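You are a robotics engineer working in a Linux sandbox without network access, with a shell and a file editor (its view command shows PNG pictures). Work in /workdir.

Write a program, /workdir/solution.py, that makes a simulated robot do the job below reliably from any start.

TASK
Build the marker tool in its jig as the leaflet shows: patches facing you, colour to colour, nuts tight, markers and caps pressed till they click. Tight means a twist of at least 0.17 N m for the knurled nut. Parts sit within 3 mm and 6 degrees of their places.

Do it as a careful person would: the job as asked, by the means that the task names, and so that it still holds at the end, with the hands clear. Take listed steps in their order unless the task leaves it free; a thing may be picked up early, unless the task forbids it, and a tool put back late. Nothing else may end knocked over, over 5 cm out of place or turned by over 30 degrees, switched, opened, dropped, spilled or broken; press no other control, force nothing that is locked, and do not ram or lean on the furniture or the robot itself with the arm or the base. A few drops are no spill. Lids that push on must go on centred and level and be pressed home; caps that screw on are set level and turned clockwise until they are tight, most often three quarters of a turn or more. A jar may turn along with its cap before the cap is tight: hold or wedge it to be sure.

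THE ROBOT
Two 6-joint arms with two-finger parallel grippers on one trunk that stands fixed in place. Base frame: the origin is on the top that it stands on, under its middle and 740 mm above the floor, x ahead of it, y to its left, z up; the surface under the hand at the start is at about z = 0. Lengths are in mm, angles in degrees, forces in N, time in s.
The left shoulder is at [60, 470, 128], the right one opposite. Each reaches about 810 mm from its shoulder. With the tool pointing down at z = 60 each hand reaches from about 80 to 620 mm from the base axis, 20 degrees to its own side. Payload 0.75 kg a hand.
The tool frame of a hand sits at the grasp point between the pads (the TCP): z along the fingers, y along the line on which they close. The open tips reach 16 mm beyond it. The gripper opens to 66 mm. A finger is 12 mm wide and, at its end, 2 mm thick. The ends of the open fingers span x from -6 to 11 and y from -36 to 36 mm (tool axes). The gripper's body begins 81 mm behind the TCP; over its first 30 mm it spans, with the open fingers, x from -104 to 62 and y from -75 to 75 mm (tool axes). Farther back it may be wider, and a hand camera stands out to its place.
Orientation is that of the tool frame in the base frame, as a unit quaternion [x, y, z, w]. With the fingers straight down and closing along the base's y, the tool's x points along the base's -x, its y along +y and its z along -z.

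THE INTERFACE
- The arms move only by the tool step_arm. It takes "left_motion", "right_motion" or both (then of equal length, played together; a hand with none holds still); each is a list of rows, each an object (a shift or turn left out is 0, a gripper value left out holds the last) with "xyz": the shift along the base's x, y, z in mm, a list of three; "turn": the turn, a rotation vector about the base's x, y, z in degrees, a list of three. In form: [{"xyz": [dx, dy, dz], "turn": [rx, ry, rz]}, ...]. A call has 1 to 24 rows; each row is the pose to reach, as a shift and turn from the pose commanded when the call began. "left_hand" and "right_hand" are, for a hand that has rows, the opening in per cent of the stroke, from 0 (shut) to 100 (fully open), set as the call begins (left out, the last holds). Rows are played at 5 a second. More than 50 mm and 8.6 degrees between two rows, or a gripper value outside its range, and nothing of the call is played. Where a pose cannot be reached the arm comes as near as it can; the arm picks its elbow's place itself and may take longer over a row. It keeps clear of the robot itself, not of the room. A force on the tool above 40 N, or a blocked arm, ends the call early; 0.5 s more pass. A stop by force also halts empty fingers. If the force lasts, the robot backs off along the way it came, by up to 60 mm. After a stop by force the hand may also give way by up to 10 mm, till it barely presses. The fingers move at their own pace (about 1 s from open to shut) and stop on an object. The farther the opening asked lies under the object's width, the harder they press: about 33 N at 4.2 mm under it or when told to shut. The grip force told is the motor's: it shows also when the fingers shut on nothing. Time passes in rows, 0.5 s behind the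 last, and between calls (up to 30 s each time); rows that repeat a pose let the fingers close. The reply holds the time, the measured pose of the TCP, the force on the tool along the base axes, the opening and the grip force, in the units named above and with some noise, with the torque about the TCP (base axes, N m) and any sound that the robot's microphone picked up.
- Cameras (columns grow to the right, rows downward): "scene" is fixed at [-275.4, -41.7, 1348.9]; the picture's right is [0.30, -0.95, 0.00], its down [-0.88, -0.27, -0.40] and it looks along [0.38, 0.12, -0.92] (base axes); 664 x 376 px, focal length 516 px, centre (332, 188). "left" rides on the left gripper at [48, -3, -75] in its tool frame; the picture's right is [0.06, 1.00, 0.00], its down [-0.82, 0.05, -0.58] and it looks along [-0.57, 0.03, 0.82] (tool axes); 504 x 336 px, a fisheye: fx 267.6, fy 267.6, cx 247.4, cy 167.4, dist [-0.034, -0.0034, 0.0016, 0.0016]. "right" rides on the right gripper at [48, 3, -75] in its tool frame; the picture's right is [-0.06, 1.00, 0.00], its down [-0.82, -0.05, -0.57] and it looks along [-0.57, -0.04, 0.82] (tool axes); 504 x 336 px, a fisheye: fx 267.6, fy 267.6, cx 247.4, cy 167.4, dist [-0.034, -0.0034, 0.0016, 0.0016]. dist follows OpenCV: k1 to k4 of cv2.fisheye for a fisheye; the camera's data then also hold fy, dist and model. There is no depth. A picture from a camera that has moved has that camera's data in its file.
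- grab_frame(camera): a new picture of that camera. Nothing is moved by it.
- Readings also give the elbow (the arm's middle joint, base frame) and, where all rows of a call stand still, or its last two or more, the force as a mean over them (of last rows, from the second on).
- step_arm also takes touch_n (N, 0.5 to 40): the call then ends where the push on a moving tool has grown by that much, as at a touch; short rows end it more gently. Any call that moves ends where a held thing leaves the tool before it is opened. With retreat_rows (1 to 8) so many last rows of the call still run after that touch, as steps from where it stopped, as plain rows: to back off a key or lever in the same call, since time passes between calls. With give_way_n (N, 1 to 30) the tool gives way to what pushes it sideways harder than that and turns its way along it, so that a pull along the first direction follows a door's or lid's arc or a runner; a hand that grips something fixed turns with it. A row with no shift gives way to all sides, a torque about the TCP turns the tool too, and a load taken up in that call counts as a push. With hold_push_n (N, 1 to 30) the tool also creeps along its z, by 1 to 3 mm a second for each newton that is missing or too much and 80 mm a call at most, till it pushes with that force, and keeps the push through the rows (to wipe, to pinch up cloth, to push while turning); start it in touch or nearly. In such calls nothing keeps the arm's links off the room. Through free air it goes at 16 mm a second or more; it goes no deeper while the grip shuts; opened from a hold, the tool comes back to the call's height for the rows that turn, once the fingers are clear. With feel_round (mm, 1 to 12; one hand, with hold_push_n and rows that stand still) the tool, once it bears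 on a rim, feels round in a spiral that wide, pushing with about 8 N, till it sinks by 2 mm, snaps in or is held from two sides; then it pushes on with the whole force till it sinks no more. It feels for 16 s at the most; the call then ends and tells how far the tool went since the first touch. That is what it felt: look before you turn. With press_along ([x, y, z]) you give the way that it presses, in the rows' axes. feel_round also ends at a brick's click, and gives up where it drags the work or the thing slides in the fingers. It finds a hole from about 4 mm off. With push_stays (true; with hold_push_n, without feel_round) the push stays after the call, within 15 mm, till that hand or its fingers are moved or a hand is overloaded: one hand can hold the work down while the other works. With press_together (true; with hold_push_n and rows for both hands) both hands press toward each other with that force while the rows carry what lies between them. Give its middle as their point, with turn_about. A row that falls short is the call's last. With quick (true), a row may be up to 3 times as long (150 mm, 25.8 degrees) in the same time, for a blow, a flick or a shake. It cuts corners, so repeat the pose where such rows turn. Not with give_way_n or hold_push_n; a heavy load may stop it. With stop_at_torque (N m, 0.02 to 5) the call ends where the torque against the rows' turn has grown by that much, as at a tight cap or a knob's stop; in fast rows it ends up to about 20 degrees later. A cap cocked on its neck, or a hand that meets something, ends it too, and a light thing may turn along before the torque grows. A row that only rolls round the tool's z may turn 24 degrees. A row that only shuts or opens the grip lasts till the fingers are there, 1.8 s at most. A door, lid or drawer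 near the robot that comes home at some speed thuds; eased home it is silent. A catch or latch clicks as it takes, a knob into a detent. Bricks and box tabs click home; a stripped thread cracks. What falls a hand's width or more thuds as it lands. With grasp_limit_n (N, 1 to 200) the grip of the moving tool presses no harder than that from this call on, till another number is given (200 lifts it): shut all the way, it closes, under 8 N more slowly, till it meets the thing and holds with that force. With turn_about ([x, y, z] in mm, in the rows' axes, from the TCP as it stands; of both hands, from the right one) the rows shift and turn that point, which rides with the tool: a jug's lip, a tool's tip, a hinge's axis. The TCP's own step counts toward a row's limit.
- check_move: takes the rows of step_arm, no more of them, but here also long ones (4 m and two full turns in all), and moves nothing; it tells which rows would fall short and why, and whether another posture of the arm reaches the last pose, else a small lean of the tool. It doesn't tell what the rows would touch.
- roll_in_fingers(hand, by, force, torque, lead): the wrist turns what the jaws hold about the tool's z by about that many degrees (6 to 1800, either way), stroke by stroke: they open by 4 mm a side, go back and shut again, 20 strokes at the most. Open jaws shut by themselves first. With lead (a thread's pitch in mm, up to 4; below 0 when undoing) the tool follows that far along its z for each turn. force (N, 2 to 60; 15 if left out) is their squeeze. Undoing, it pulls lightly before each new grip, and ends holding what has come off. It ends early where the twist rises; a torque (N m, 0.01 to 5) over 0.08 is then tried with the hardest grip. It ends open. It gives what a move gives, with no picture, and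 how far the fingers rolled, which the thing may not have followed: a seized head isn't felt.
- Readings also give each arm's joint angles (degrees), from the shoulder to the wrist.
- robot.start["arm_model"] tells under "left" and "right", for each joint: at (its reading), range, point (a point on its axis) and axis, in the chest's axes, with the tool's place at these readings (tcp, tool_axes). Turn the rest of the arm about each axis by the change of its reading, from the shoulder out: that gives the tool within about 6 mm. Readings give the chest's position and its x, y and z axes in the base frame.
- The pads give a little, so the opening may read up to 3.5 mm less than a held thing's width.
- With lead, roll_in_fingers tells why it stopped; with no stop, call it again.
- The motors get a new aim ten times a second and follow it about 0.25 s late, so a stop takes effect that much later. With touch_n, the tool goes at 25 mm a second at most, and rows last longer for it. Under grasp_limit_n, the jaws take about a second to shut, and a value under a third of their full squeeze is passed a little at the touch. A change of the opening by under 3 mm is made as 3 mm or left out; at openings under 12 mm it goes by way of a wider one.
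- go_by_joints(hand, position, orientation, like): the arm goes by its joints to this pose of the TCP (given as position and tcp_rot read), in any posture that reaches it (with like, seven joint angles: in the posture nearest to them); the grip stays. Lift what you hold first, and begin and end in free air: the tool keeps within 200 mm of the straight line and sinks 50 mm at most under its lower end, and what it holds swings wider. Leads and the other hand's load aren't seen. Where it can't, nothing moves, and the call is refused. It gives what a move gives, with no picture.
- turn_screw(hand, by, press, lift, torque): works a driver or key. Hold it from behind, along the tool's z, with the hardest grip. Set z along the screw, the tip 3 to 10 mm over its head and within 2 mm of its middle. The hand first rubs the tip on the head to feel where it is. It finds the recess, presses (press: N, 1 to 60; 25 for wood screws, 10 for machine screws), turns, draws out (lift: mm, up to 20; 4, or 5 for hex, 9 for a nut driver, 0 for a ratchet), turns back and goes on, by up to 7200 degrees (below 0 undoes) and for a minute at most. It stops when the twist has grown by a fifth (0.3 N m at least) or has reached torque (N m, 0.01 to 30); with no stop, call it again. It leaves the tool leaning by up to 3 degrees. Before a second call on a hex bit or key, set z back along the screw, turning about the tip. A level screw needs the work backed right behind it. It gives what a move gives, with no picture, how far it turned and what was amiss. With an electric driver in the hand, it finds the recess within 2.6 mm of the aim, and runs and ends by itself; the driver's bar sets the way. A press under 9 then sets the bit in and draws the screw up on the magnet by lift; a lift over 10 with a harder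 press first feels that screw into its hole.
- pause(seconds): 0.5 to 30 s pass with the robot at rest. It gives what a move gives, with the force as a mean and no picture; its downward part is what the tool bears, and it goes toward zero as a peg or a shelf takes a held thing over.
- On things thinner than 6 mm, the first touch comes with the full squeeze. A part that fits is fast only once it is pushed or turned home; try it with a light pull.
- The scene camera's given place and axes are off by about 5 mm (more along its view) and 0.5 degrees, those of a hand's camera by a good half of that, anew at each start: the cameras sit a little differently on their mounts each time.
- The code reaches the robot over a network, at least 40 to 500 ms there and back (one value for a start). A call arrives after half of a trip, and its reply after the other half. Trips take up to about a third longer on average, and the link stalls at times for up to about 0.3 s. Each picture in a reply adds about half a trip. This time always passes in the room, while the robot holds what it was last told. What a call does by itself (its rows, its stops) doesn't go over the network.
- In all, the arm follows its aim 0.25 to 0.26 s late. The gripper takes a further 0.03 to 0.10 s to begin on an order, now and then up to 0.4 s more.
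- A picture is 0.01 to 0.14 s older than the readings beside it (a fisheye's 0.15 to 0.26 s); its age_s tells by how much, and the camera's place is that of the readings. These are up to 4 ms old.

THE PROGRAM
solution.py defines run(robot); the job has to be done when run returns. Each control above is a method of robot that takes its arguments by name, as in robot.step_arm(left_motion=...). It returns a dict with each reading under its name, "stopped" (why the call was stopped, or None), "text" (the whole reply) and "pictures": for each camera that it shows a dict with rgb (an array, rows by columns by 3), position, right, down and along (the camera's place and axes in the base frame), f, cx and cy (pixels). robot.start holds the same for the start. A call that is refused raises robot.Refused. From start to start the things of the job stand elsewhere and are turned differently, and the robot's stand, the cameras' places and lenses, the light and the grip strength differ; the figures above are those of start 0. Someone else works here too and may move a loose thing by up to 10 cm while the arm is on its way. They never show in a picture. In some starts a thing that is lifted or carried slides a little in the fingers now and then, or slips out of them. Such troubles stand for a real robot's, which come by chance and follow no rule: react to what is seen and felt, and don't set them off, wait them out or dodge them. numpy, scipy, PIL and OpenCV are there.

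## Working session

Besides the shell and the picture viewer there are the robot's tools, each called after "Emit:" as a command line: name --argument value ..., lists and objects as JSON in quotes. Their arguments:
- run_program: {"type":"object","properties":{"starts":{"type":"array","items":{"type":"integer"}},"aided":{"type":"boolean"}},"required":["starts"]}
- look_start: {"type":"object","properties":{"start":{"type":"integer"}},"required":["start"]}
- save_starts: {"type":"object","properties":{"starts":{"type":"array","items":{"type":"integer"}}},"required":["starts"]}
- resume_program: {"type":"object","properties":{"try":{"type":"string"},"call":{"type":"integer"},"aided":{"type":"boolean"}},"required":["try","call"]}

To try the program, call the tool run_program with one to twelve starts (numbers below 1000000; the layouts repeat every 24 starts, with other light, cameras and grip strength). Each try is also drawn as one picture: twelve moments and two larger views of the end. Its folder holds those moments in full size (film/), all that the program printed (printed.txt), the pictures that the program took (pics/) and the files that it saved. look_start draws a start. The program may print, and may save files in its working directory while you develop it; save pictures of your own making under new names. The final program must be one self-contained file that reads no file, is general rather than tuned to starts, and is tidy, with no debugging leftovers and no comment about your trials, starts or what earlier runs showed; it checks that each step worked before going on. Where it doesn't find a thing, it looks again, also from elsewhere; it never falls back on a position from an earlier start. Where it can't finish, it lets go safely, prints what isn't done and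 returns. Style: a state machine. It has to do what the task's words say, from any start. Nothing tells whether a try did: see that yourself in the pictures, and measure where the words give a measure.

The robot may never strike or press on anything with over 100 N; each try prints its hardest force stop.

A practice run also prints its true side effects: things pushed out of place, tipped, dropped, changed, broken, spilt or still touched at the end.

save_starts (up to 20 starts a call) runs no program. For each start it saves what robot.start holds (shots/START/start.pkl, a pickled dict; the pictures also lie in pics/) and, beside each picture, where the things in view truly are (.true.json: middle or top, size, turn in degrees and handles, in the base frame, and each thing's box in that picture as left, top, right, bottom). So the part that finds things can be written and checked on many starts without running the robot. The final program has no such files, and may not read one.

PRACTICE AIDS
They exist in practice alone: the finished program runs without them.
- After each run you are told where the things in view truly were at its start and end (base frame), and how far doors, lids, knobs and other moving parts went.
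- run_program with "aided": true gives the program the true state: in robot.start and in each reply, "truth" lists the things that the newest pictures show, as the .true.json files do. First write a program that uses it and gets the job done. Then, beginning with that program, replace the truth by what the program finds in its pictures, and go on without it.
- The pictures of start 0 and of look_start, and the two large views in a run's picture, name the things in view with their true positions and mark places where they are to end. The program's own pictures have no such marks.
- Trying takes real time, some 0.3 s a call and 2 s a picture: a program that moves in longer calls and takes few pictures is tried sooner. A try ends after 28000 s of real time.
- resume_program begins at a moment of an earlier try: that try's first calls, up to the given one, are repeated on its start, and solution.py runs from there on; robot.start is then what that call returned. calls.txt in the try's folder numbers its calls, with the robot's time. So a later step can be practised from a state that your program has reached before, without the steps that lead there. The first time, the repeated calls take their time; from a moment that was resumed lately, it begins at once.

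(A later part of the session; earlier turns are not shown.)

```bash
cd /workdir && cat src/h_find.py
```

```text
# ------------------------------------------------------------ finding things

BENCH = (0.0, 620.0, -290.0, 660.0)


class Chart:
    """A grid over a part of the bench, onto which the views are laid at a chosen height."""

    def __init__(self, views, bounds=BENCH, step=2.0):
        self.views, self.step = views, step
        self.xy = np.stack(np.meshgrid(np.arange(*bounds[:2], step), np.arange(*bounds[2:], step), indexing="ij"), -1)
        self.fields = {}

    def points(self, z):
        return np.dstack([self.xy, z + np.zeros(self.xy.shape[:2])])

    def laid(self, z, others=()):
        """For each view, its pixel under each cell, and how much it counts there."""
        points = self.points(z)
        for view in self.views:
            weight = np.clip((560 - np.linalg.norm(points - view.eye, axis=-1)) / 260, 0, 1)
            uv = np.zeros(self.xy.shape, np.float32)
            uv[weight > 0], seen = in_sight(view, points[weight > 0], others)
            weight[weight > 0] *= seen
            yield view, uv, weight.astype(np.float32)

    def edges(self, z):
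        """The edges at a height, as vectors of twice their direction."""
        if z not in self.fields:
            total, count = 0.0, 0.7
            for view, uv, weight in self.laid(z):
                image = np.log(cv2.GaussianBlur(sample(view.rgb, uv).astype(np.float32), (0, 0), 0.7) + 12)
                gx, gy = (cv2.Sobel(image, -1, *order) / 8 for order in ((0, 1), (1, 0)))
                field = np.dstack([(gx * gx - gy * gy).sum(2), 2 * (gx * gy).sum(2)])
                weight = cv2.erode(weight, np.ones((5, 5)))
                total += field * (weight / (np.hypot(field[..., 0], field[..., 1]) + 0.004))[..., None]
                count += weight
            self.fields[z] = cv2.GaussianBlur(total / count[..., None], (0, 0), 0.8)
        return self.fields[z]

    def peaks(self, score, count, apart):
        """The cells of the best scores that lie some way apart."""
        score, found = score.copy(), []
        for _ in range(count):
            cell = np.unravel_index(score.argmax(), score.shape)
            found.append(cell)
            score[np.linalg.norm(self.xy - self.xy[cell], axis=-1) < apart] = -np.inf
        return found

    def likely_poses(self, shape, base, levels, yaws, count=3):
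        """Upright poses at which a shape's level edges best match those of the chart."""
        half, scores = int(shape.radius / self.step + norm(shape.middle[:2]) / self.step) + 2, []
        for yaw in yaws:
            score = 0.0
            for level in levels:
                edges = shape.edges[(np.abs(shape.edges[:, 2] - level) < 0.1) & (np.abs(shape.edges[:, 5]) < 0.1)]
                at = np.rint(edges[:, :3] @ about(2, yaw).T / self.step).astype(int) + half
                twice = 2 * (np.arctan2(edges[:, 4], edges[:, 3]) + math.radians(yaw + 90))
                for k, part in enumerate((np.cos(twice), np.sin(twice))):
                    kernel = np.zeros((2 * half + 1,) * 2, np.float32)
                    np.add.at(kernel, (at[:, 0], at[:, 1]), part)
                    score += cv2.filter2D(self.edges(base + level)[..., k], -1, kernel, borderType=cv2.BORDER_CONSTANT)
            scores.append(score)
        best = np.argmax(scores, axis=0)
        return [flat_pose(*self.xy[c], base, yaws[best[c]]) for c in self.peaks(np.max(scores, axis=0), count, 25)]


def nearest_views(views, point, count=7, others=()):
    """The closest views that have a point in sight."""
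    around = point + np.array([(0, 0, 0), (25, 0, 0), (-25, 0, 0), (0, 25, 0), (0, -25, 0)])
    seeing = [v for v in views if norm(v.eye - point) < 520 and in_sight(v, around, others)[1].sum() > 1]
    return sorted(seeing, key=lambda v: norm(v.eye - point))[:count]


LEVELS = {"jig": (10, 84.5), "marker rack": (8.5, 40.5), "plate rack": (8,), "housing": (80,), "plate": (10,)}


def find_big(kind, chart, others, bases=(0.0,), yaws=range(0, 360, 4)):
    """The best pose of an upright thing with straight edges, and the share of its edges found."""
    shape, fits = SHAPES[kind], []
    for base in bases:
        for T in chart.likely_poses(shape, base, LEVELS[kind], yaws):
            views = nearest_views(chart.views, place(T, shape.middle))
            for turned in (T, T @ flat_pose(0, 0, 0, 180)) if kind in ("housing", "plate rack") else (T,):
                turned = shifted(turned, place(T, shape.middle) - place(turned, shape.middle))
                fits.append(fit_edges(shape, turned, views, (4, 4, 4, 1, 1, 3), others))
    return max(fits, key=lambda fit: fit[1])


# Colours are log(R / G), log(B / G), counted from a neutral grey.
HUES = {"orange": (0.64, -0.77), "purple": (0.44, 0.9), "teal": (-1.0, 0.05)}
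MAT_COLOUR = np.array([-0.18, 0.15])


def chroma(view):
    if "chroma" not in view.cache:
        light = np.log(cv2.GaussianBlur(view.rgb.astype(np.float32), (0, 0), 0.8) + 3)
        view.cache["chroma"] = light[..., ::2] - light[..., 1:2]
    return view.cache["chroma"] - view.arm.cast


def balance_colours(arm, views):
    """Takes a camera's colour cast from the mat, which fills most of the bench."""
    points, arm.cast = Chart([], (80, 460, -200, 560), 12).points(0).reshape(-1, 3), np.zeros(2, np.float32)
    seen = [sample(chroma(v), uv[ok]) for v in views if v.arm is arm for uv, ok in [in_sight(v, points)]]
    arm.cast = (np.median(np.vstack(seen), axis=0) - MAT_COLOUR).astype(np.float32)


def evidence(view, colour):
    """From 0 to 1, how much each pixel looks like a colour or, with none, like a spring's thin wire."""
    if ("evidence", colour) not in view.cache:
        if colour:
            a, b = HUES[colour]
            along, off = chroma(view) @ np.float32((a, b)), np.abs(chroma(view) @ np.float32((-b, a)))
            value = (along - 1.1 * np.maximum(off - 0.08, 0) - 0.22) / 0.2
        else:
            smooth = cv2.GaussianBlur(view.rgb, (0, 0), 0.8).astype(np.float32)
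            plain = cv2.GaussianBlur(cv2.medianBlur(view.rgb, 9), (0, 0), 0.8).astype(np.float32)
            fine = cv2.GaussianBlur(np.linalg.norm(smooth - plain, axis=2), (0, 0), 0.8)
            value = np.maximum(fine / np.median(fine[open_mask(view) > 0]) - 1.3, 0) / 4
            value = cv2.morphologyEx(value, cv2.MORPH_CLOSE, cv2.getStructuringElement(cv2.MORPH_ELLIPSE, (5, 5)))
        view.cache["evidence", colour] = np.clip(value, 0, 1 if colour else 9).astype(np.float32)
    return view.cache["evidence", colour]


def own_evidence(view, thing, colour):
    """A mask of the pixels where a known thing itself shows a colour or fine lines."""
    mask = np.zeros(view.rgb.shape[:2], np.uint8)
    if thing.kind == "housing" or thing.kind in ROUND and colour in (None, thing.colour):
        points = patch(BORES[COLOURS.index(colour)])[:, :3] if colour and thing.kind == "housing" else thing.shape.rims
        hull = cv2.convexHull(view.project(place(thing.T, points)).astype(np.int32))
        cv2.polylines(cv2.fillConvexPoly(mask, hull, 1), [hull], True, 1, 5)
    elif colour is None:
        for u, v in edge_samples(view, thing.shape, thing.T, spacing=2)[1]:
            cv2.circle(mask, (round(u), round(v)), 3, 1, -1)
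    return mask > 0


def unexplained(view, colour, others):
    """The pixels where the known things give no evidence of their own."""
    mask = open_mask(view) > 0
    for thing in others:
        if thing.kind in SHAPES and angle_between(thing.middle - view.eye, view.T[:3, 2]) < 85:
            key = "own", thing.kind, thing.T.tobytes(), colour
            if key not in view.cache:
                view.cache[key] = np.nonzero(own_evidence(view, thing, colour))
            mask[view.cache[key]] = False
    return mask.astype(np.float32)


BORE_RINGS = np.array([ring(z, 8)[::3, :3] for z in (0, 30)])


class Blob:
    """The evidence for a small part round one place, against which its outline is tried."""

    def __init__(self, views, colour, others, point, size):
        self.layers = []
        for view in views:
            far = norm(point - view.eye)
            grid = np.stack(np.meshgrid(np.arange(0, 504, 4), np.arange(0, 336, 4)), -1) + 1.5
            off = np.linalg.norm(grid - view.project(point), axis=-1)
            near = off < 1.3 * size * view.f / far + 6
            seen = near.astype(np.float32)
            seen[near] = in_sight(view, view.eye + view.rays(grid[near]) * (far - 16), others)[1]
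            seen = (cv2.resize(seen, view.rgb.shape[1::-1]) > 0.7) * unexplained(view, colour, others)
            value = evidence(view, colour)
            if colour is None:
                core = cv2.resize((off < 11 * view.f / far).astype(np.float32), view.rgb.shape[1::-1]) * seen > 0.5
                value = np.minimum(value / max(np.percentile(value[core], 40), 0.5), 1) if core.any() else value
            both = np.dstack([((2.6 if colour else 2) * value - 1) * seen, seen]) * (far / view.f) ** 2
            self.layers.append((view, np.cumsum(both, axis=1, dtype=np.float32)))

    def score(self, shape, T):
        hollow = self.measure(place(T, BORE_RINGS), True) if shape.clear else (0, 0)
        return self.measure(place(T, shape.rims))[0] - hollow[0]

    def measure(self, points, through=False):
        """The evidence inside the points' outline (or through two rings), less that against, and the area seen."""
        total = np.zeros(2)
        for view, sums in self.layers:
            uv = view.project(points).astype(np.float32)
            if through:
                area, uv = cv2.intersectConvexConvex(*map(cv2.convexHull, uv))
                if area < 4:
                    continue
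            hull = cv2.convexHull(uv)[:, 0]
            hull = np.vstack([hull, hull[:1]])
            run = np.r_[0, np.cumsum(np.hypot(*np.diff(hull, axis=0).T))]
            at = np.linspace(0, run[-1], 161)
            u, v = np.interp(at, run, hull[:, 0]), np.interp(at, run, hull[:, 1])
            total += (v[2::2] - v[:-2:2]) @ sample(sums, np.c_[np.clip(u[1::2] - 0.5, 0, 503), v[1::2]])
        return total

    def climb(self, shape, T, moves, scales=(3, 1.5, 0.7)):
        """Moves a pose by the given twists while its score grows."""
        best = self.score(shape, T)
        for scale in scales:
            for _ in range(5):
                before = best
                for move in np.vstack([moves, -moves]):
                    new = twisted(T, scale * move, place(T, shape.middle))
                    score = self.score(shape, new)
                    if score > best:
                        T, best = new, score
                if best == before:
                    break
        return T, best

    def contrast(self, shape, T):
        """How much more evidence there is inside the outline than round it, from 0 to about 1."""
        points = place(T, shape.rims)
        middle = place(T, shape.middle)
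        inner, outer = self.measure(points), self.measure(points + 9 * unit(points - middle))
        around = (outer[0] - inner[0] - 50) / (outer[1] - inner[1] + 100)
        if shape.clear:
            inner -= self.measure(place(T, BORE_RINGS), True)
        return (min(inner[0] / (inner[1] + 100), 1) - around) / 2


def support(things, xy):
    """The height of what a small part would rest on."""
    points = np.concatenate([xy, np.full(np.shape(xy)[:-1] + (1,), 4.0)], -1)
    height = np.zeros(points.shape[:-1])
    for thing in things:
        if thing.kind in ("jig", "marker rack", "plate rack"):
            height = np.where(thing.distance(points) < 1, thing.shape.boxes[0, 2, 1], height)
    return height


def is_lying(T):
    return abs(T[2, 2]) < 0.7


def is_upended(T):
    return T[2, 2] <= -0.7


def lying_pose(shape, point, yaw):
    """A round part lying on a point with its z axis along a heading."""
    R = np.c_[-EZ, heading(yaw + 90), heading(yaw)]
    return pose(point + EZ * shape.rounds[:, 4].max() - R @ shape.middle, R)


SLIDES, SPIN = np.eye(6)[:2], np.eye(6)[5:] * 3


def refit(thing, views, others, slack=3.0):
    """A resting part's pose as the views show it, and how sure it is that it is there (above 0.4: it is)."""
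    shape, T, lying = thing.shape, thing.T, is_lying(thing.T)
    under = support(others, (thing.middle + np.outer((-1, 0, 1), thing.axis) * (shape.radius + 4))[:, :2])
    level = thing.kind in ROUND and (not lying or np.ptp(under) == 0 and thing.kind != "nut")
    if level and lying:
        T = lying_pose(shape, np.r_[thing.middle[:2], under[1]], azimuth(thing.axis))
    if thing.kind == "spring":
        blob = Blob(views, None, others, thing.middle, 45)
        T, _ = blob.climb(shape, T, np.vstack([SLIDES, SPIN]) if lying else SLIDES, (2, 1, 0.4))
        return T, blob.contrast(shape, T)
    tilt, rise = 0.5 if level else 4.0, 0.25 if thing.kind == "nut" else 0.7
    T, share = fit_edges(shape, T, views, (slack, slack, rise, tilt, tilt, slack), others, (6, 4, 3, 2, 1.5, 1, 1))
    if thing.kind == "nut":
        return T, min(share * 1.3, nut_likeness(T, views, others))
    return T, min(share * 1.3, 1.5 * colour_shown(thing, T, views, others) if thing.colour else 1)


def held_part(view, thing, hold, point):
    """A thing's pose in the hand, where it may have slid down or turned about a point, and how sure that is."""
    def fit(slid, spread, reaches):
        T = shifted(view.tool @ hold, -slid * EZ)
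        return fit_edges(thing.shape, T, [view], spread, (), reaches, view.tool[:3, :3], point)

    def merit(fit):
        shift = place(fit[0], point) - place(view.tool @ hold, point)
        turn = angle_between(fit[0][:3, 2], (view.tool @ hold)[:3, 2])
        return fit[1] + 0.08 * (fit is fits[0]) - 0.015 * norm(shift[:2]) - 0.04 * max(shift[2], 0) - 0.014 * turn

    fits = [fit(0, (0.4, 0.4, 0.5, 1, 0.6, 1), (4, 3, 2, 1.5, 1, 1))]
    fits += [fit(slid, (1.5, 0.4, 1.5, 1, turn, 1), (8, 5, 3, 2, 1.5, 1, 1)) for slid in (0, 4, 9) for turn in (0.6, 4)]
    T, share = max(fits, key=merit)
    return inverse(view.tool) @ T, share


def held_spring(view, hold):
    """Shifts a helix sideways onto the wire, which is warmer in colour than what lies behind it."""
    rgb, wire = cv2.GaussianBlur(view.rgb.astype(np.float32), (0, 0), 0.9), spring_wire()
    red, blue = np.exp(-view.arm.cast)
    warmth = rgb @ np.float32((red, 0.15, -blue)) / (cv2.GaussianBlur(rgb[..., 1], (0, 0), 8) + 10)
    moved = lambda x: hold @ pose((x[0], x[1], 0))

    def misfit(x):
        uv, seen = in_sight(view, place(view.tool @ moved(x), wire @ about(2, 20 * x[2])))
        aside = 1.8 * unit(np.gradient(uv, axis=0)[:, ::-1] * (1, -1))
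        ridge = np.array([2, -1, -1]) @ sample(warmth, [uv, uv + aside, uv - aside])
        return 0.025 * norm(x[:2]) ** 2 - 30 * (np.clip(ridge, -0.12, 0.12) * seen).mean()

    starts = sorted(np.array(list(itertools.product(np.arange(-1.5, 2, 0.5), (0,), range(18)))), key=misfit)
    simplex = np.vstack([np.zeros(3), 0.4 * np.eye(3)])
    best = min((minimize(misfit, x, method="Nelder-Mead", options={"initial_simplex": x + simplex, "maxfev": 100})
                for x in starts[:4]), key=lambda fit: fit.fun)
    return moved(best.x), -best.fun


def anchor_pose(thing, T, views, others):
    """The pose of a thing that takes a part, from views along one line that have it near T.

    A marker's tip has play, and shows so nearly from the side that its distance can't be told from its height.
    """
    axes, tip = about(2, azimuth(thing.middle - views[-1].eye)), thing.kind == "marker"
    if tip:
        spread, shifts = (0.3, 1.5, 2.5), itertools.product((0,), (0, -2.2, 2.2), (0, 3.5))
    else:
        spread, shifts = (0.7, 0.7, 0.5), [np.zeros(3)] + [1.5 * heading(a) for a in range(0, 360, 60)]
    fits = [fit_edges(thing.shape, shifted(T, axes @ shift), views, (*spread, 0.1, 0.1, 0.2), others, axes=axes)
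            for shift in shifts]
    found, share = max(fits, key=lambda fit: fit[1] - 0.015 * norm((fit[0][:3, 3] - T[:3, 3]) @ axes / spread) ** 2)
    print("  anchor", (found[:3, 3] - T[:3, 3]) @ axes, round(share, 2))  # DEV
    if tip:
        found[2, 3] = T[2, 3]
    return found if share > 0.2 else T


def seated_pose(thing, views, others):
    """The pose of a part that is in its place or stands proud of it, and the share of its edges found."""
    spread = (0.5, 0.5, 3, 0.4, 0.4, 0.4) if thing.kind in ROUND else (2, 2, 3, 2, 2, 2)
    fits = [fit_edges(thing.shape, shifted(thing.T, up * EZ), views, spread, others, (6, 4, 3, 2, 1.5, 1, 1))
            for up in (0, 5, 10, 16)]
    return max(fits, key=lambda fit: fit[1] + 0.05 * (fit is fits[0]))


def glints_in(mouth, view):
    """Whether a spring's wire shows in the mouth of a bore."""
    uv, seen = in_sight(view, place(mouth, np.vstack([ring(0, r)[:, :3] for r in np.linspace(1, 8, 6)])))
    return seen.mean() > 0.6 and np.percentile(sample(evidence(view, None), uv[seen]), 95) > 1.2


def best_reading(views, kinds, colour, others, point):
    """The part, standing or lying, that best explains the views round a point, and how sure that is."""
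    if "nut" in kinds:
        return fallen_nut(views, others, point)
    blob, tried = Blob(views, colour, others, point + 12 * EZ, 70), []
    for kind in kinds:
        shape = SHAPES[kind]
        lying = [lying_pose(shape, point, yaw) for yaw in range(0, 180 if len(shape.rounds) == 1 else 360, 15)]
        for T, moves in ((pose(point), SLIDES), (max(lying, key=lambda T: blob.score(shape, T)), [*SLIDES, *SPIN])):
            T, score = blob.climb(shape, T, np.array(moves), (4, 2, 1))
            tried.append([Thing(kind, shape, T, colour), blob.contrast(shape, T), score])
    most = max(score for _, _, score in tried)
    for reading in tried:
        if colour and reading[1] > 0.4 and reading[2] > 0.6 * most:
            reading[0].T, reading[1] = refit(reading[0], views, others)
        elif colour:
            reading[1] = 0.0
    return max(tried, key=lambda reading: max(reading[1], 0) * reading[2])[:2]


def find_blobs(chart, kinds, colour, others, count):
    """Things of some kinds where a colour, or wire, stands out; each with its contrast, the best first."""
    floor = support(others, chart.xy)
    total, weights = 0.0, 0.0
    for view, uv, weight in chart.laid(floor + 10, others):
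        weight = weight * sample(unexplained(view, colour, others), uv, cv2.INTER_NEAREST)
        spread = lambda image: cv2.GaussianBlur(image, (0, 0), (3 if colour else 5) / chart.step)
        total = total + spread(sample(np.minimum(evidence(view, colour), 1), uv) * weight)
        weights = weights + spread(weight)
    score = total / (weights + 0.5) * (np.min([t.distance(chart.points(floor + 10)) for t in others], axis=0) > 4)
    found = []
    for cell in chart.peaks(score, count, 20):
        point = np.r_[chart.xy[cell], floor[cell]]
        if score[cell] > 0.2 and all(thing.distance(point + 10 * EZ) > 6 for thing, _ in found):
            thing, contrast = best_reading(nearest_views(chart.views, point + 10 * EZ, 6, others), kinds, colour, others, point)
            if all(norm(thing.middle - other.middle) > 14 for other, _ in found):
                found.append((thing, contrast))
    return sorted(found, key=lambda reading: -reading[1])


def nut_likeness(T, views, others):
    """Near 1 where the views show a grey disc with a dark hole in it."""
    values = []
    for view in views:
        facing = unit(view.eye - T[:3, 3]) @ T[:3, 2]
        z, r = (16, 7.5) if facing > 0 else (0, 5.5)
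        uv, seen = in_sight(view, place(T, np.vstack([ring(z, 1.2)[:, :3], ring(z, r)[::4, :3]])), others)
        if seen.all() and abs(facing) > 0.3:
            light, tint = sample(view.rgb, uv).mean(1), np.median(sample(chroma(view), uv[12:]), axis=0)
            hole = np.clip(3 * (1 - np.percentile(light[:12], 25) / np.percentile(light[12:], 20)), 0, 1)
            values.append(hole * (is_lying(T) or norm(tint) < 0.15))
    return sum(values) / (len(values) + 0.3)


def fallen_nut(views, others, point):
    """The nut, on its edge or on either end, that best explains the views round a point, and how sure that is."""
    shape = SHAPES["nut"]
    poses = [lying_pose(shape, point, yaw) for yaw in range(0, 360, 20)] + [pose(point), pose(point + 16 * EZ, about(0, 180))]
    T, _ = max((fit_edges(shape, T, views, (5, 5, 0.5, 1, 1, 8), others, (8, 6, 4, 3, 2, 1)) for T in poses), key=lambda fit: fit[1])
    nut = Thing("nut", shape, T)
    nut.T, sure = refit(nut, views, others)
    return nut, sure


def find_nuts(chart, others):
    """Nuts standing on the bench or on a base, each with how likely it is, the best first."""
    shape, found = SHAPES["nut"], []
    for base in (0.0, 10.0):
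        for T in chart.likely_poses(shape, base, (16,), (0,), 12):
            if abs(support(others, T[:2, 3]) - base) < 3 and min(t.distance(place(T, (0, 0, 12))) for t in others) > 4:
                views = nearest_views(chart.views, T[:3, 3], 6, others)
                T, share = fit_edges(shape, T, views, (3, 3, 1.5, 0.1, 0.1, 0.1), others, (3, 2, 1.5, 1))
                found.append((Thing("nut", shape, T), nut_likeness(T, views, others) * min(share / 0.4, 1)))
    return sorted(found, key=lambda reading: -reading[1])


def patches_lead(T, views, others):
    """Above 0 where the housing's patches show on the face that has them at the pose T, or its back shows plain."""
    lead = 0.0
    for sign, turned in ((1, T), (-1, T @ flat_pose(0, 0, 0, 180))):
        points = place(turned, [(x, -17.5, 64) for x in BORES])
        for view in views:
            uv, seen = in_sight(view, points, [*others, Thing("housing", SHAPES["housing"], T)], -0.3)
            shown = [2 * sample(evidence(view, colour), at[None])[0] - 1 for colour, at in zip(COLOURS, uv)]
            lead += sign * max(unit(points[1] - view.eye) @ turned[:3, 1] - 0.2, 0) * (seen @ shown)
    return lead


def find_leaflet(bench, points, views, others):
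    """The leaflet leans back behind the jig; its print gives most of the scene's points."""
    points = place(inverse(bench), points)
    x, y, z = points[(points[:, 0] > 200) & (points[:, 2] > 5) & (np.abs(points[:, 1]) < 240)].T
    A, usual = np.c_[np.ones(len(x)), y, z], np.array([248, 0, 0.58])
    plane, firm = usual, np.diag([0.01, 400, 25])
    for scale in (20, 10, 5, 3, 2, 2):
        weighted = A.T / (1 + ((x - A @ plane) / scale) ** 2) ** 2
        plane = np.linalg.solve(weighted @ A + firm, weighted @ x + firm @ usual)
    R = about(2, -math.degrees(math.atan(plane[1]))) @ about(1, math.degrees(math.atan(plane[2])))
    sheet, T = Shape([(0, 1, -210, 210, 0, 297)]), bench @ pose((plane[0], 0, 0), R)
    views = sorted(views, key=lambda view: -len(edge_samples(view, sheet, T)[0]))[:6]
    T, _ = max((fit_edges(sheet, T @ pose((0, side, 0)), views, (1, 8, 4, 0.3, 0.3, 0.3), others, (5, 3, 1.5), T[:3, :3])
                for side in range(-40, 41, 10)), key=lambda fit: fit[1])
    return Thing("leaflet", Shape([(0, 160, -216, 216, 0, 305), (-12, 0, -216, 216, -14, 8)]), T)


def open_end_lead(thing, views, others):
    """Above 0 where the hole of a cap or plunger shows, dark in a lighter rim, at the end at which its pose has it."""
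    lead = 0.0
    for view in views:
        T, _ = refit(thing, [view], others)
        eye = place(inverse(T), view.eye)
        on_top = eye[2] > thing.shape.middle[2]
        end = on_top * thing.shape.rounds[:, 3].max() * EZ
        facing, up = unit(eye - end)[2] * (1 if on_top else -1), unit(eye * (1, 1, 0))
        face = place(T, end + np.arange(-1, 1.1)[:, None, None] * up + np.arange(-7, 7.1, 0.2)[:, None] * np.cross(EZ, up))
        uv, seen = in_sight(view, face.reshape(-1, 3), others)
        if facing > 0.2 and seen.all():
            light = np.log(sample(cv2.GaussianBlur(view.rgb, (0, 0), 0.6), uv).max(1) + 3.0).reshape(face.shape[:2])
            rim = np.maximum(light[:, :13], light[:, -13:]).min()
            hollow = min(rim - np.percentile(light[:, 15:-15], 15) - 0.36, 0.5)
            lead += facing * (hollow if on_top != (thing.kind == "cap") else -hollow)
    return lead


def shows_neck(nut, views, others):
    """Whether the rim of a standing nut's neck shows on its upper end. Only steep views tell."""
    T, _ = refit(Thing("nut", nut.shape, pose(nut.middle - nut.shape.middle)), views, others)
    points, along, clear = place(T, ring(16, 7)[:, :3]), ring(16, 7)[:, 3:] @ T[:3, :3].T, []
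    for view in views:
        uv, seen = in_sight(view, points, others)
        normals = unit((view.project(points + 0.1 * along) - uv)[:, ::-1] * (1, -1))
        if seen.sum() > 4 and unit(view.eye - nut.middle)[2] > 0.62:
            clear.append(nearest_edges(view, uv[seen], normals[seen], 2.0)[1].mean())
    return np.mean(clear) > 0.6 if clear else is_upended(nut.T)


def is_reversed(thing, views, others):
    """Whether close views show a cap or a standing nut the other way round than its pose has it."""
    if thing.kind == "nut" and not is_lying(thing.T):
        return shows_neck(thing, views, others) != is_upended(thing.T)
    return thing.kind == "cap" and open_end_lead(thing, views, others) < -0.1


def end_for_end(thing):
    return thing.T @ twisted(pose(), np.r_[0, 0, 0, 180, 0, 0], thing.shape.middle)


def colour_shown(thing, T, views, others):
    """The share of a round part's coloured body that shows its colour, were it at the pose T."""
    z0, z1, r = max(thing.shape.rounds[:, 2:], key=lambda step: step[1] - step[0])
    points, total, count = np.linspace(z0 + 4, z1 - 4, 12)[:, None] * EZ, 0.0, 0.2
    for view in nearest_views(views, place(T, points[-1]), 6, others):
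        toward = unit(place(inverse(T), view.eye) - points[-1]) * (1, 1, 0)
        uv, seen = in_sight(view, place(T, points + 0.8 * r * unit(toward)), others, 3.0)
        total += toward @ toward * sample(evidence(view, thing.colour), uv[seen]).sum()
        count += toward @ toward * seen.sum()
    return total / count
```

```bash
cd /workdir && cat /tmp/c4.py; echo ------; cat /tmp/s1.py; echo -----; cat src/e_fit.py; echo ----; cat dev/aligns.py
```

```text
import sys; sys.path.insert(0,'/workdir/dev')
from aligns import *
T=[t for f in sorted(glob.glob('/workdir/runs/06[1245]*/aligns.pkl')) for t in pickle.load(open(f,'rb')) if t['kind']=='cap']
rows=[]
VAR={'V0':((0.01,1.5,2.5,0.1,0.1,0.2),None,2),'V1':((0.01,1.5,2.5,0.8,0.1,0.2),85*EZ,2),'V2':((0.01,1.0,2.5,1.0,0.1,0.2),30*EZ,2),'V3':((0.01,1.5,2.5,0.8,0.1,0.2),85*EZ,1),'V4':((0.01,2.5,3.5,1.5,0.1,0.2),95*EZ,2)}
for t in T[int(sys.argv[1])::2]:
    A=t['anchor']; v=t['views'][-1]; ax=about(2,azimuth(A.middle-v.eye)); oth=[x for x in scene(t,1) if x is not A]
    el=np.degrees(np.arcsin(unit(v.eye-place(t['goal'],(0,0,15)))[2]))
    if el>45: continue
    res={}
    for name,(spread,ab,n) in VAR.items():
        vs=t['views'][-n:]; P=105.6*EZ
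        fits=[fit_edges(A.shape,shifted(A.T,ax@s),vs,spread,oth,axes=ax,about=ab) for s in itertools.product((0,),(0,-2.2,2.2),(-1,2.5))]
        dv=lambda F:(place(F,P)-place(A.T,P))@ax
        F,s=max(fits,key=lambda f:f[1]-0.015*norm((dv(f[0])-(0,0,1.2))/(0.3,1.8,2.5))**2); res[name]=np.r_[dv(F),s]
    rows.append(dict(run=t['run'],name=t['name'],ok=t['ok'],aim=(t['aim']+t['miss'])@ax,h=t['sinks'][0][2]+t['aim'][2],res=res,el=el,az=azimuth(A.middle-v.eye),calls=t['calls'],radial=azimuth(A.middle-LEFT_SHOULDER)))
    for v in t['views']: v.cache.clear()
pickle.dump(rows,open('/tmp/c4_%s.pkl'%sys.argv[1],'wb'))
------
import sys; sys.path.insert(0,'/workdir/dev')
from aligns import *
from scipy.stats import norm as N
kind=sys.argv[1]
T=[t for f in sorted(glob.glob('/workdir/runs/06[1245]*/aligns.pkl')) for t in pickle.load(open(f,'rb')) if t['kind']==kind]
rows=[]; logs={}
for t in T:
    v=t['views'][-1]; az=azimuth(t['goal'][:3,3]-v.eye); ax=about(2,az)
    if t['run'] not in logs: logs={t['run']:log(t['run'])['log']}
    G=logs[t['run']]; k=t['calls'][-1]; i=k
    while G[i-1][2]['_arms'][0]['load']!='None': i-=1
    taken=G[i][2]['_arms'][0]['hold']; R=v.tool[:3,:3]
    shift=R@(t['holds'][-1][:3,3]-taken[:3,3])@ax
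    rows.append(dict(run=t['run'],ok=t['ok'],aim=t['aim']@ax,miss=t['miss']@ax,shift=shift,az=az,radial=azimuth(t['goal'][:3,3]-LEFT_SHOULDER),lean=angle_between(R[:,2],-EZ),goal=t['goal'][:3,3],calls=t['calls'],sinks=[s@ax for s in t['sinks']],hz=taken[:3,3],w=v.width))
pickle.dump(rows,open(f'/tmp/s1_{kind}.pkl','wb'))
last=None
for r in rows:
    key=(r['run'],round(r['goal'][1]))
    print(r['run'][-3:] if key!=last else '   ',int(r['ok']),'az %4.0f l %2.0f'%(r['az'],r['lean']),'aim',r['aim'].round(1),'miss',r['miss'][:2].round(1),'shift',r['shift'][:2].round(1),'w',r['w'],'h',*[s[2].round(1) for s in r['sinks']]); last=key
-----


# ------------------------------------------------------------- fitting edges

def open_mask(view):
    """The pixels that show neither the fingers nor the lens's rim."""
    if "open" not in view.cache:
        mask = view.lens_mask().astype(np.uint8)
        back = inverse(view.arm.true_mount())
        for finger in finger_points(view.width, np.linspace(16, -68, 20), (0, 0.5, 1)):
            uv = view.pixels(place(back, finger))
            for a in range(19):
                cv2.fillConvexPoly(mask, cv2.convexHull(np.vstack([uv[a::20], uv[a + 1::20]]).astype(np.int32)), 0)
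        view.cache["open"] = cv2.erode(mask, np.ones((7, 7)), borderType=cv2.BORDER_CONSTANT, borderValue=0)
    return view.cache["open"]


def in_sight(view, points, others=(), margin=1.0):
    """Where points show in a view, and which of them nothing hides."""
    uv = view.project(points)
    seen = sample(open_mask(view), uv, cv2.INTER_NEAREST) > 0
    for other in others:
        if seen.any() and lies_between(other, view.eye, points[seen]):
            seen[seen] = ~other.hides(view.eye, points[seen], margin)
    return uv, seen


def lies_between(thing, eye, points):
    reach, to = points - eye, thing.middle - eye
    along = np.clip(reach @ to / (reach ** 2).sum(1), 0, 1)
    return ((reach * along[:, None] - to) ** 2).sum(1).min() < (thing.shape.radius + 3) ** 2


def edge_map(view):
    """How strong an edge each pixel has, in units of the grain, as a vector of twice its direction."""
    if "edges" not in view.cache:
        rgb = view.rgb.astype(np.float32)
        grey = rgb.mean(2, keepdims=True)
        image = cv2.GaussianBlur(grey + 1.6 * (rgb - grey), (0, 0), 0.7)
        gx, gy = cv2.Scharr(image, -1, 1, 0), cv2.Scharr(image, -1, 0, 1)
        field = np.dstack([(gx * gx - gy * gy).sum(2), 2 * (gx * gy).sum(2)])
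        grain = np.percentile(np.hypot(field[..., 0], field[..., 1])[open_mask(view) > 0], 35)
        view.cache["edges"] = field / np.float32(grain)
    return view.cache["edges"]


def steady_view(views):
    """The last of some views of one hand, with only the edges that stay in place in them all: those of what it holds."""
    fields = np.array([edge_map(view) for view in views])
    sizes = np.hypot(fields[..., 0], fields[..., 1])[..., None] + 1
    steady = copy.copy(views[-1])
    steady.cache = {"edges": (np.exp(np.log(sizes).mean(0)) * (fields / sizes).mean(0)).astype(np.float32)}
    return steady


def edge_samples(view, shape, T, others=(), spacing=2.5):
    """A shape's visible edge points: where they are, where they show, and the normals there."""
    eye = place(inverse(T), view.eye)
    edges = shape.seen_edges(eye, max(1, int(spacing * norm(eye - shape.middle) / view.f / EDGE_STEP)))
    points = place(T, edges[:, :3])
    uv, seen = in_sight(view, points, others)
    points, uv = points[seen], uv[seen]
    along = view.project(points + 0.1 * edges[seen, 3:] @ T[:3, :3].T) - uv
    long = np.hypot(*along.T) > 0.03 * view.f / norm(eye - shape.middle)
    return points[long], uv[long], unit(along[long, ::-1] * (1, -1))


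def across(field, uv, normals):
    """The strength of the edges at uv that lie across the normals."""
    values = sample(field, uv)
    nx, ny = normals[..., 0], normals[..., 1]
    return values[..., 0] * (nx * nx - ny * ny) + values[..., 1] * 2 * nx * ny


def nearest_edges(view, uv, normals, reach):
    """For each sample, the distance along its normal to the likeliest edge, and how clear that is."""
    steps = np.arange(-math.ceil(2 * reach) - 2, math.ceil(2 * reach) + 3.0)
    places = uv[:, None] + steps[:, None] * normals[:, None]
    along = normals[:, None, ::-1] * (1.0, -1.0)
    strength = np.maximum(sum(across(edge_map(view), places + k * along, normals[:, None]) for k in (-1, 0, 1)) / 3, 0)
    strength = np.sqrt(strength) * sample(open_mask(view), places, cv2.INTER_NEAREST)
    before, here, after = strength[:, :-2], strength[:, 1:-1], strength[:, 2:]
    peak = (here >= before) & (here > after)
    offset = steps[1:-1] + np.clip(0.5 * (after - before) / np.maximum(2 * here - before - after, 1e-6), -0.5, 0.5)
    clear = peak * here ** 2 / (here ** 2 + 10) * (0.5 + 0.5 * here / (here.max(1, keepdims=True) + 1e-6))
    best = (np.arange(len(uv)), (clear * np.exp(-0.5 * (offset / reach) ** 2)).argmax(1))
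    return offset[best], clear[best]


def fit_edges(shape, T, views, spread, others=(), reaches=(4, 3, 2, 1.5, 1, 1), axes=None, about=None):
    """Moves a shape from T until its edges lie on those of the views.

    spread is how far T may be off: shift and turn about the given axes.
    Returns the pose, and the share of its edges that were found.
    """
    axes = np.kron(np.eye(2), np.eye(3) if axes is None else axes)
    about = place(T, shape.middle if about is None else about)
    first, moved, share = T, np.zeros(6), 0.0
    for reach in reaches:
        A, b = np.diag(np.asarray(spread, float) ** -2), -moved / np.square(spread)
        found = count = 0
        for view in views:
            points, uv, normals = edge_samples(view, shape, T, others)
            if len(points) < 4:
                continue
            offset, clear = nearest_edges(view, uv, normals, reach)
            shift = np.stack([((view.project(points + 0.01 * e) - uv) * normals).sum(1) * 100 for e in np.eye(3)], 1)
            J = np.c_[shift, np.radians(np.cross(points - about - axes[:3, :3] @ moved[:3], shift))] @ axes
            weight = clear / (1 + (offset / reach) ** 2) ** 2
            weight *= 2 / reach / (1 + weight.sum() / 150)
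            A += J.T @ (J * weight[:, None])
            b += J.T @ (weight * offset)
            found, count = found + (clear * np.exp(-0.5 * (offset / 0.9) ** 2)).sum(), count + len(points)
        moved += np.linalg.solve(A, b)
        T, share = twisted(first, axes @ moved, about), found / (count + 10)
    return T, share
----
import sys; sys.path.insert(0,'/workdir/dev')
from off import *
import re,os,copy
prog.Job2=prog.Job
def tries(run):
    D=log(run); G=D['log']; txt=open(f'/workdir/runs/{run}/printed.txt').read().split('\n'); V=None; out=[]
    marks=[(i,int(m.group(1))) for i,l in enumerate(txt) for m in [re.match(r'\[(\d+) t',l)] if m]
    for (i,n),(j,n2) in zip(marks,marks[1:]+[(len(txt),len(G))]):
        L=txt[i:j]; head=[l for l in L if ' cost ' in l and not l.startswith(' ')]
        if not head or 'aside' in head[0] or not any(l.startswith('  anchor') for l in L): continue
        name=head[0].split(' left')[0]; job=state(run,n); c=job.cell
        if V is None: V=views_of(run,c)
        held=[k for k in sorted(V) if n<k<=n2 and G[k-1][2]['_arms'][0]['load']!='None' and V[k].arm.side=='left']
        job.step=[s for s in job.steps if str(s.part)==name and not s.done][0]; P=job.part
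        hi=0; cur=[]
        for a,l in enumerate(L):
            if l.startswith('  hold'): hi+=1
            if l.startswith('  anchor goal') and hi<=len(held):
                cur.append((held[hi-1],np.array(re.search(r'\[(.*?)\]',l).group(1).split(),float),float(L[a-1].split()[-1])))
            if l.startswith('  enter') and len(cur)>=2:
                ks=[x[0] for x in cur[-2:]]; nxt=next((m for m in L[a+1:] if m.startswith(('trouble','  check','  glints','  nut'))),'')
                sinks=[]
                for m in L[a:]:
                    if m.startswith(('trouble','  check','  glints','  nut')): break
                    if m.startswith(('  enter','  sink')): sinks.append(np.array(re.search(r'\[(.*?)\]',m).group(1).split(),float)[:3])
                out.append(dict(run=run,name=name,kind=P.kind,calls=ks,views=[V[k] for k in ks],holds=[G[k][2]['_arms'][0]['hold'] for k in ks],part=P,anchor=job.anchor,goal=job.goal,jig=c.jig,
                    things=[t for t in job.room.standing(P)],aim=cur[-1][1],shares=[x[2] for x in cur[-2:]],ok=not nxt.startswith('trouble'),sinks=sinks,miss=np.array(re.search(r'\[(.*?)\]',L[a-1]).group(1).split(),float))); cur=[]
    for t in out:
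        for v in t['views']: v.cache.clear(); v.arm.cell=None
    return out
def scene(t,k):
    P=Thing(t['part'].kind,t['part'].shape,t['views'][k].tool@t['holds'][k],t['part'].colour); return t['things']+[P]
if __name__=='__main__':
    for run in sys.argv[1:]:
        T=tries(run); pickle.dump(T,open(f'/workdir/runs/{run}/aligns.pkl','wb')); print(run,len(T),sum(t['ok'] for t in T))
def all_tries(): return [t for f in sorted(glob.glob('/workdir/runs/*/aligns.pkl')) for t in pickle.load(open(f,'rb'))]
```

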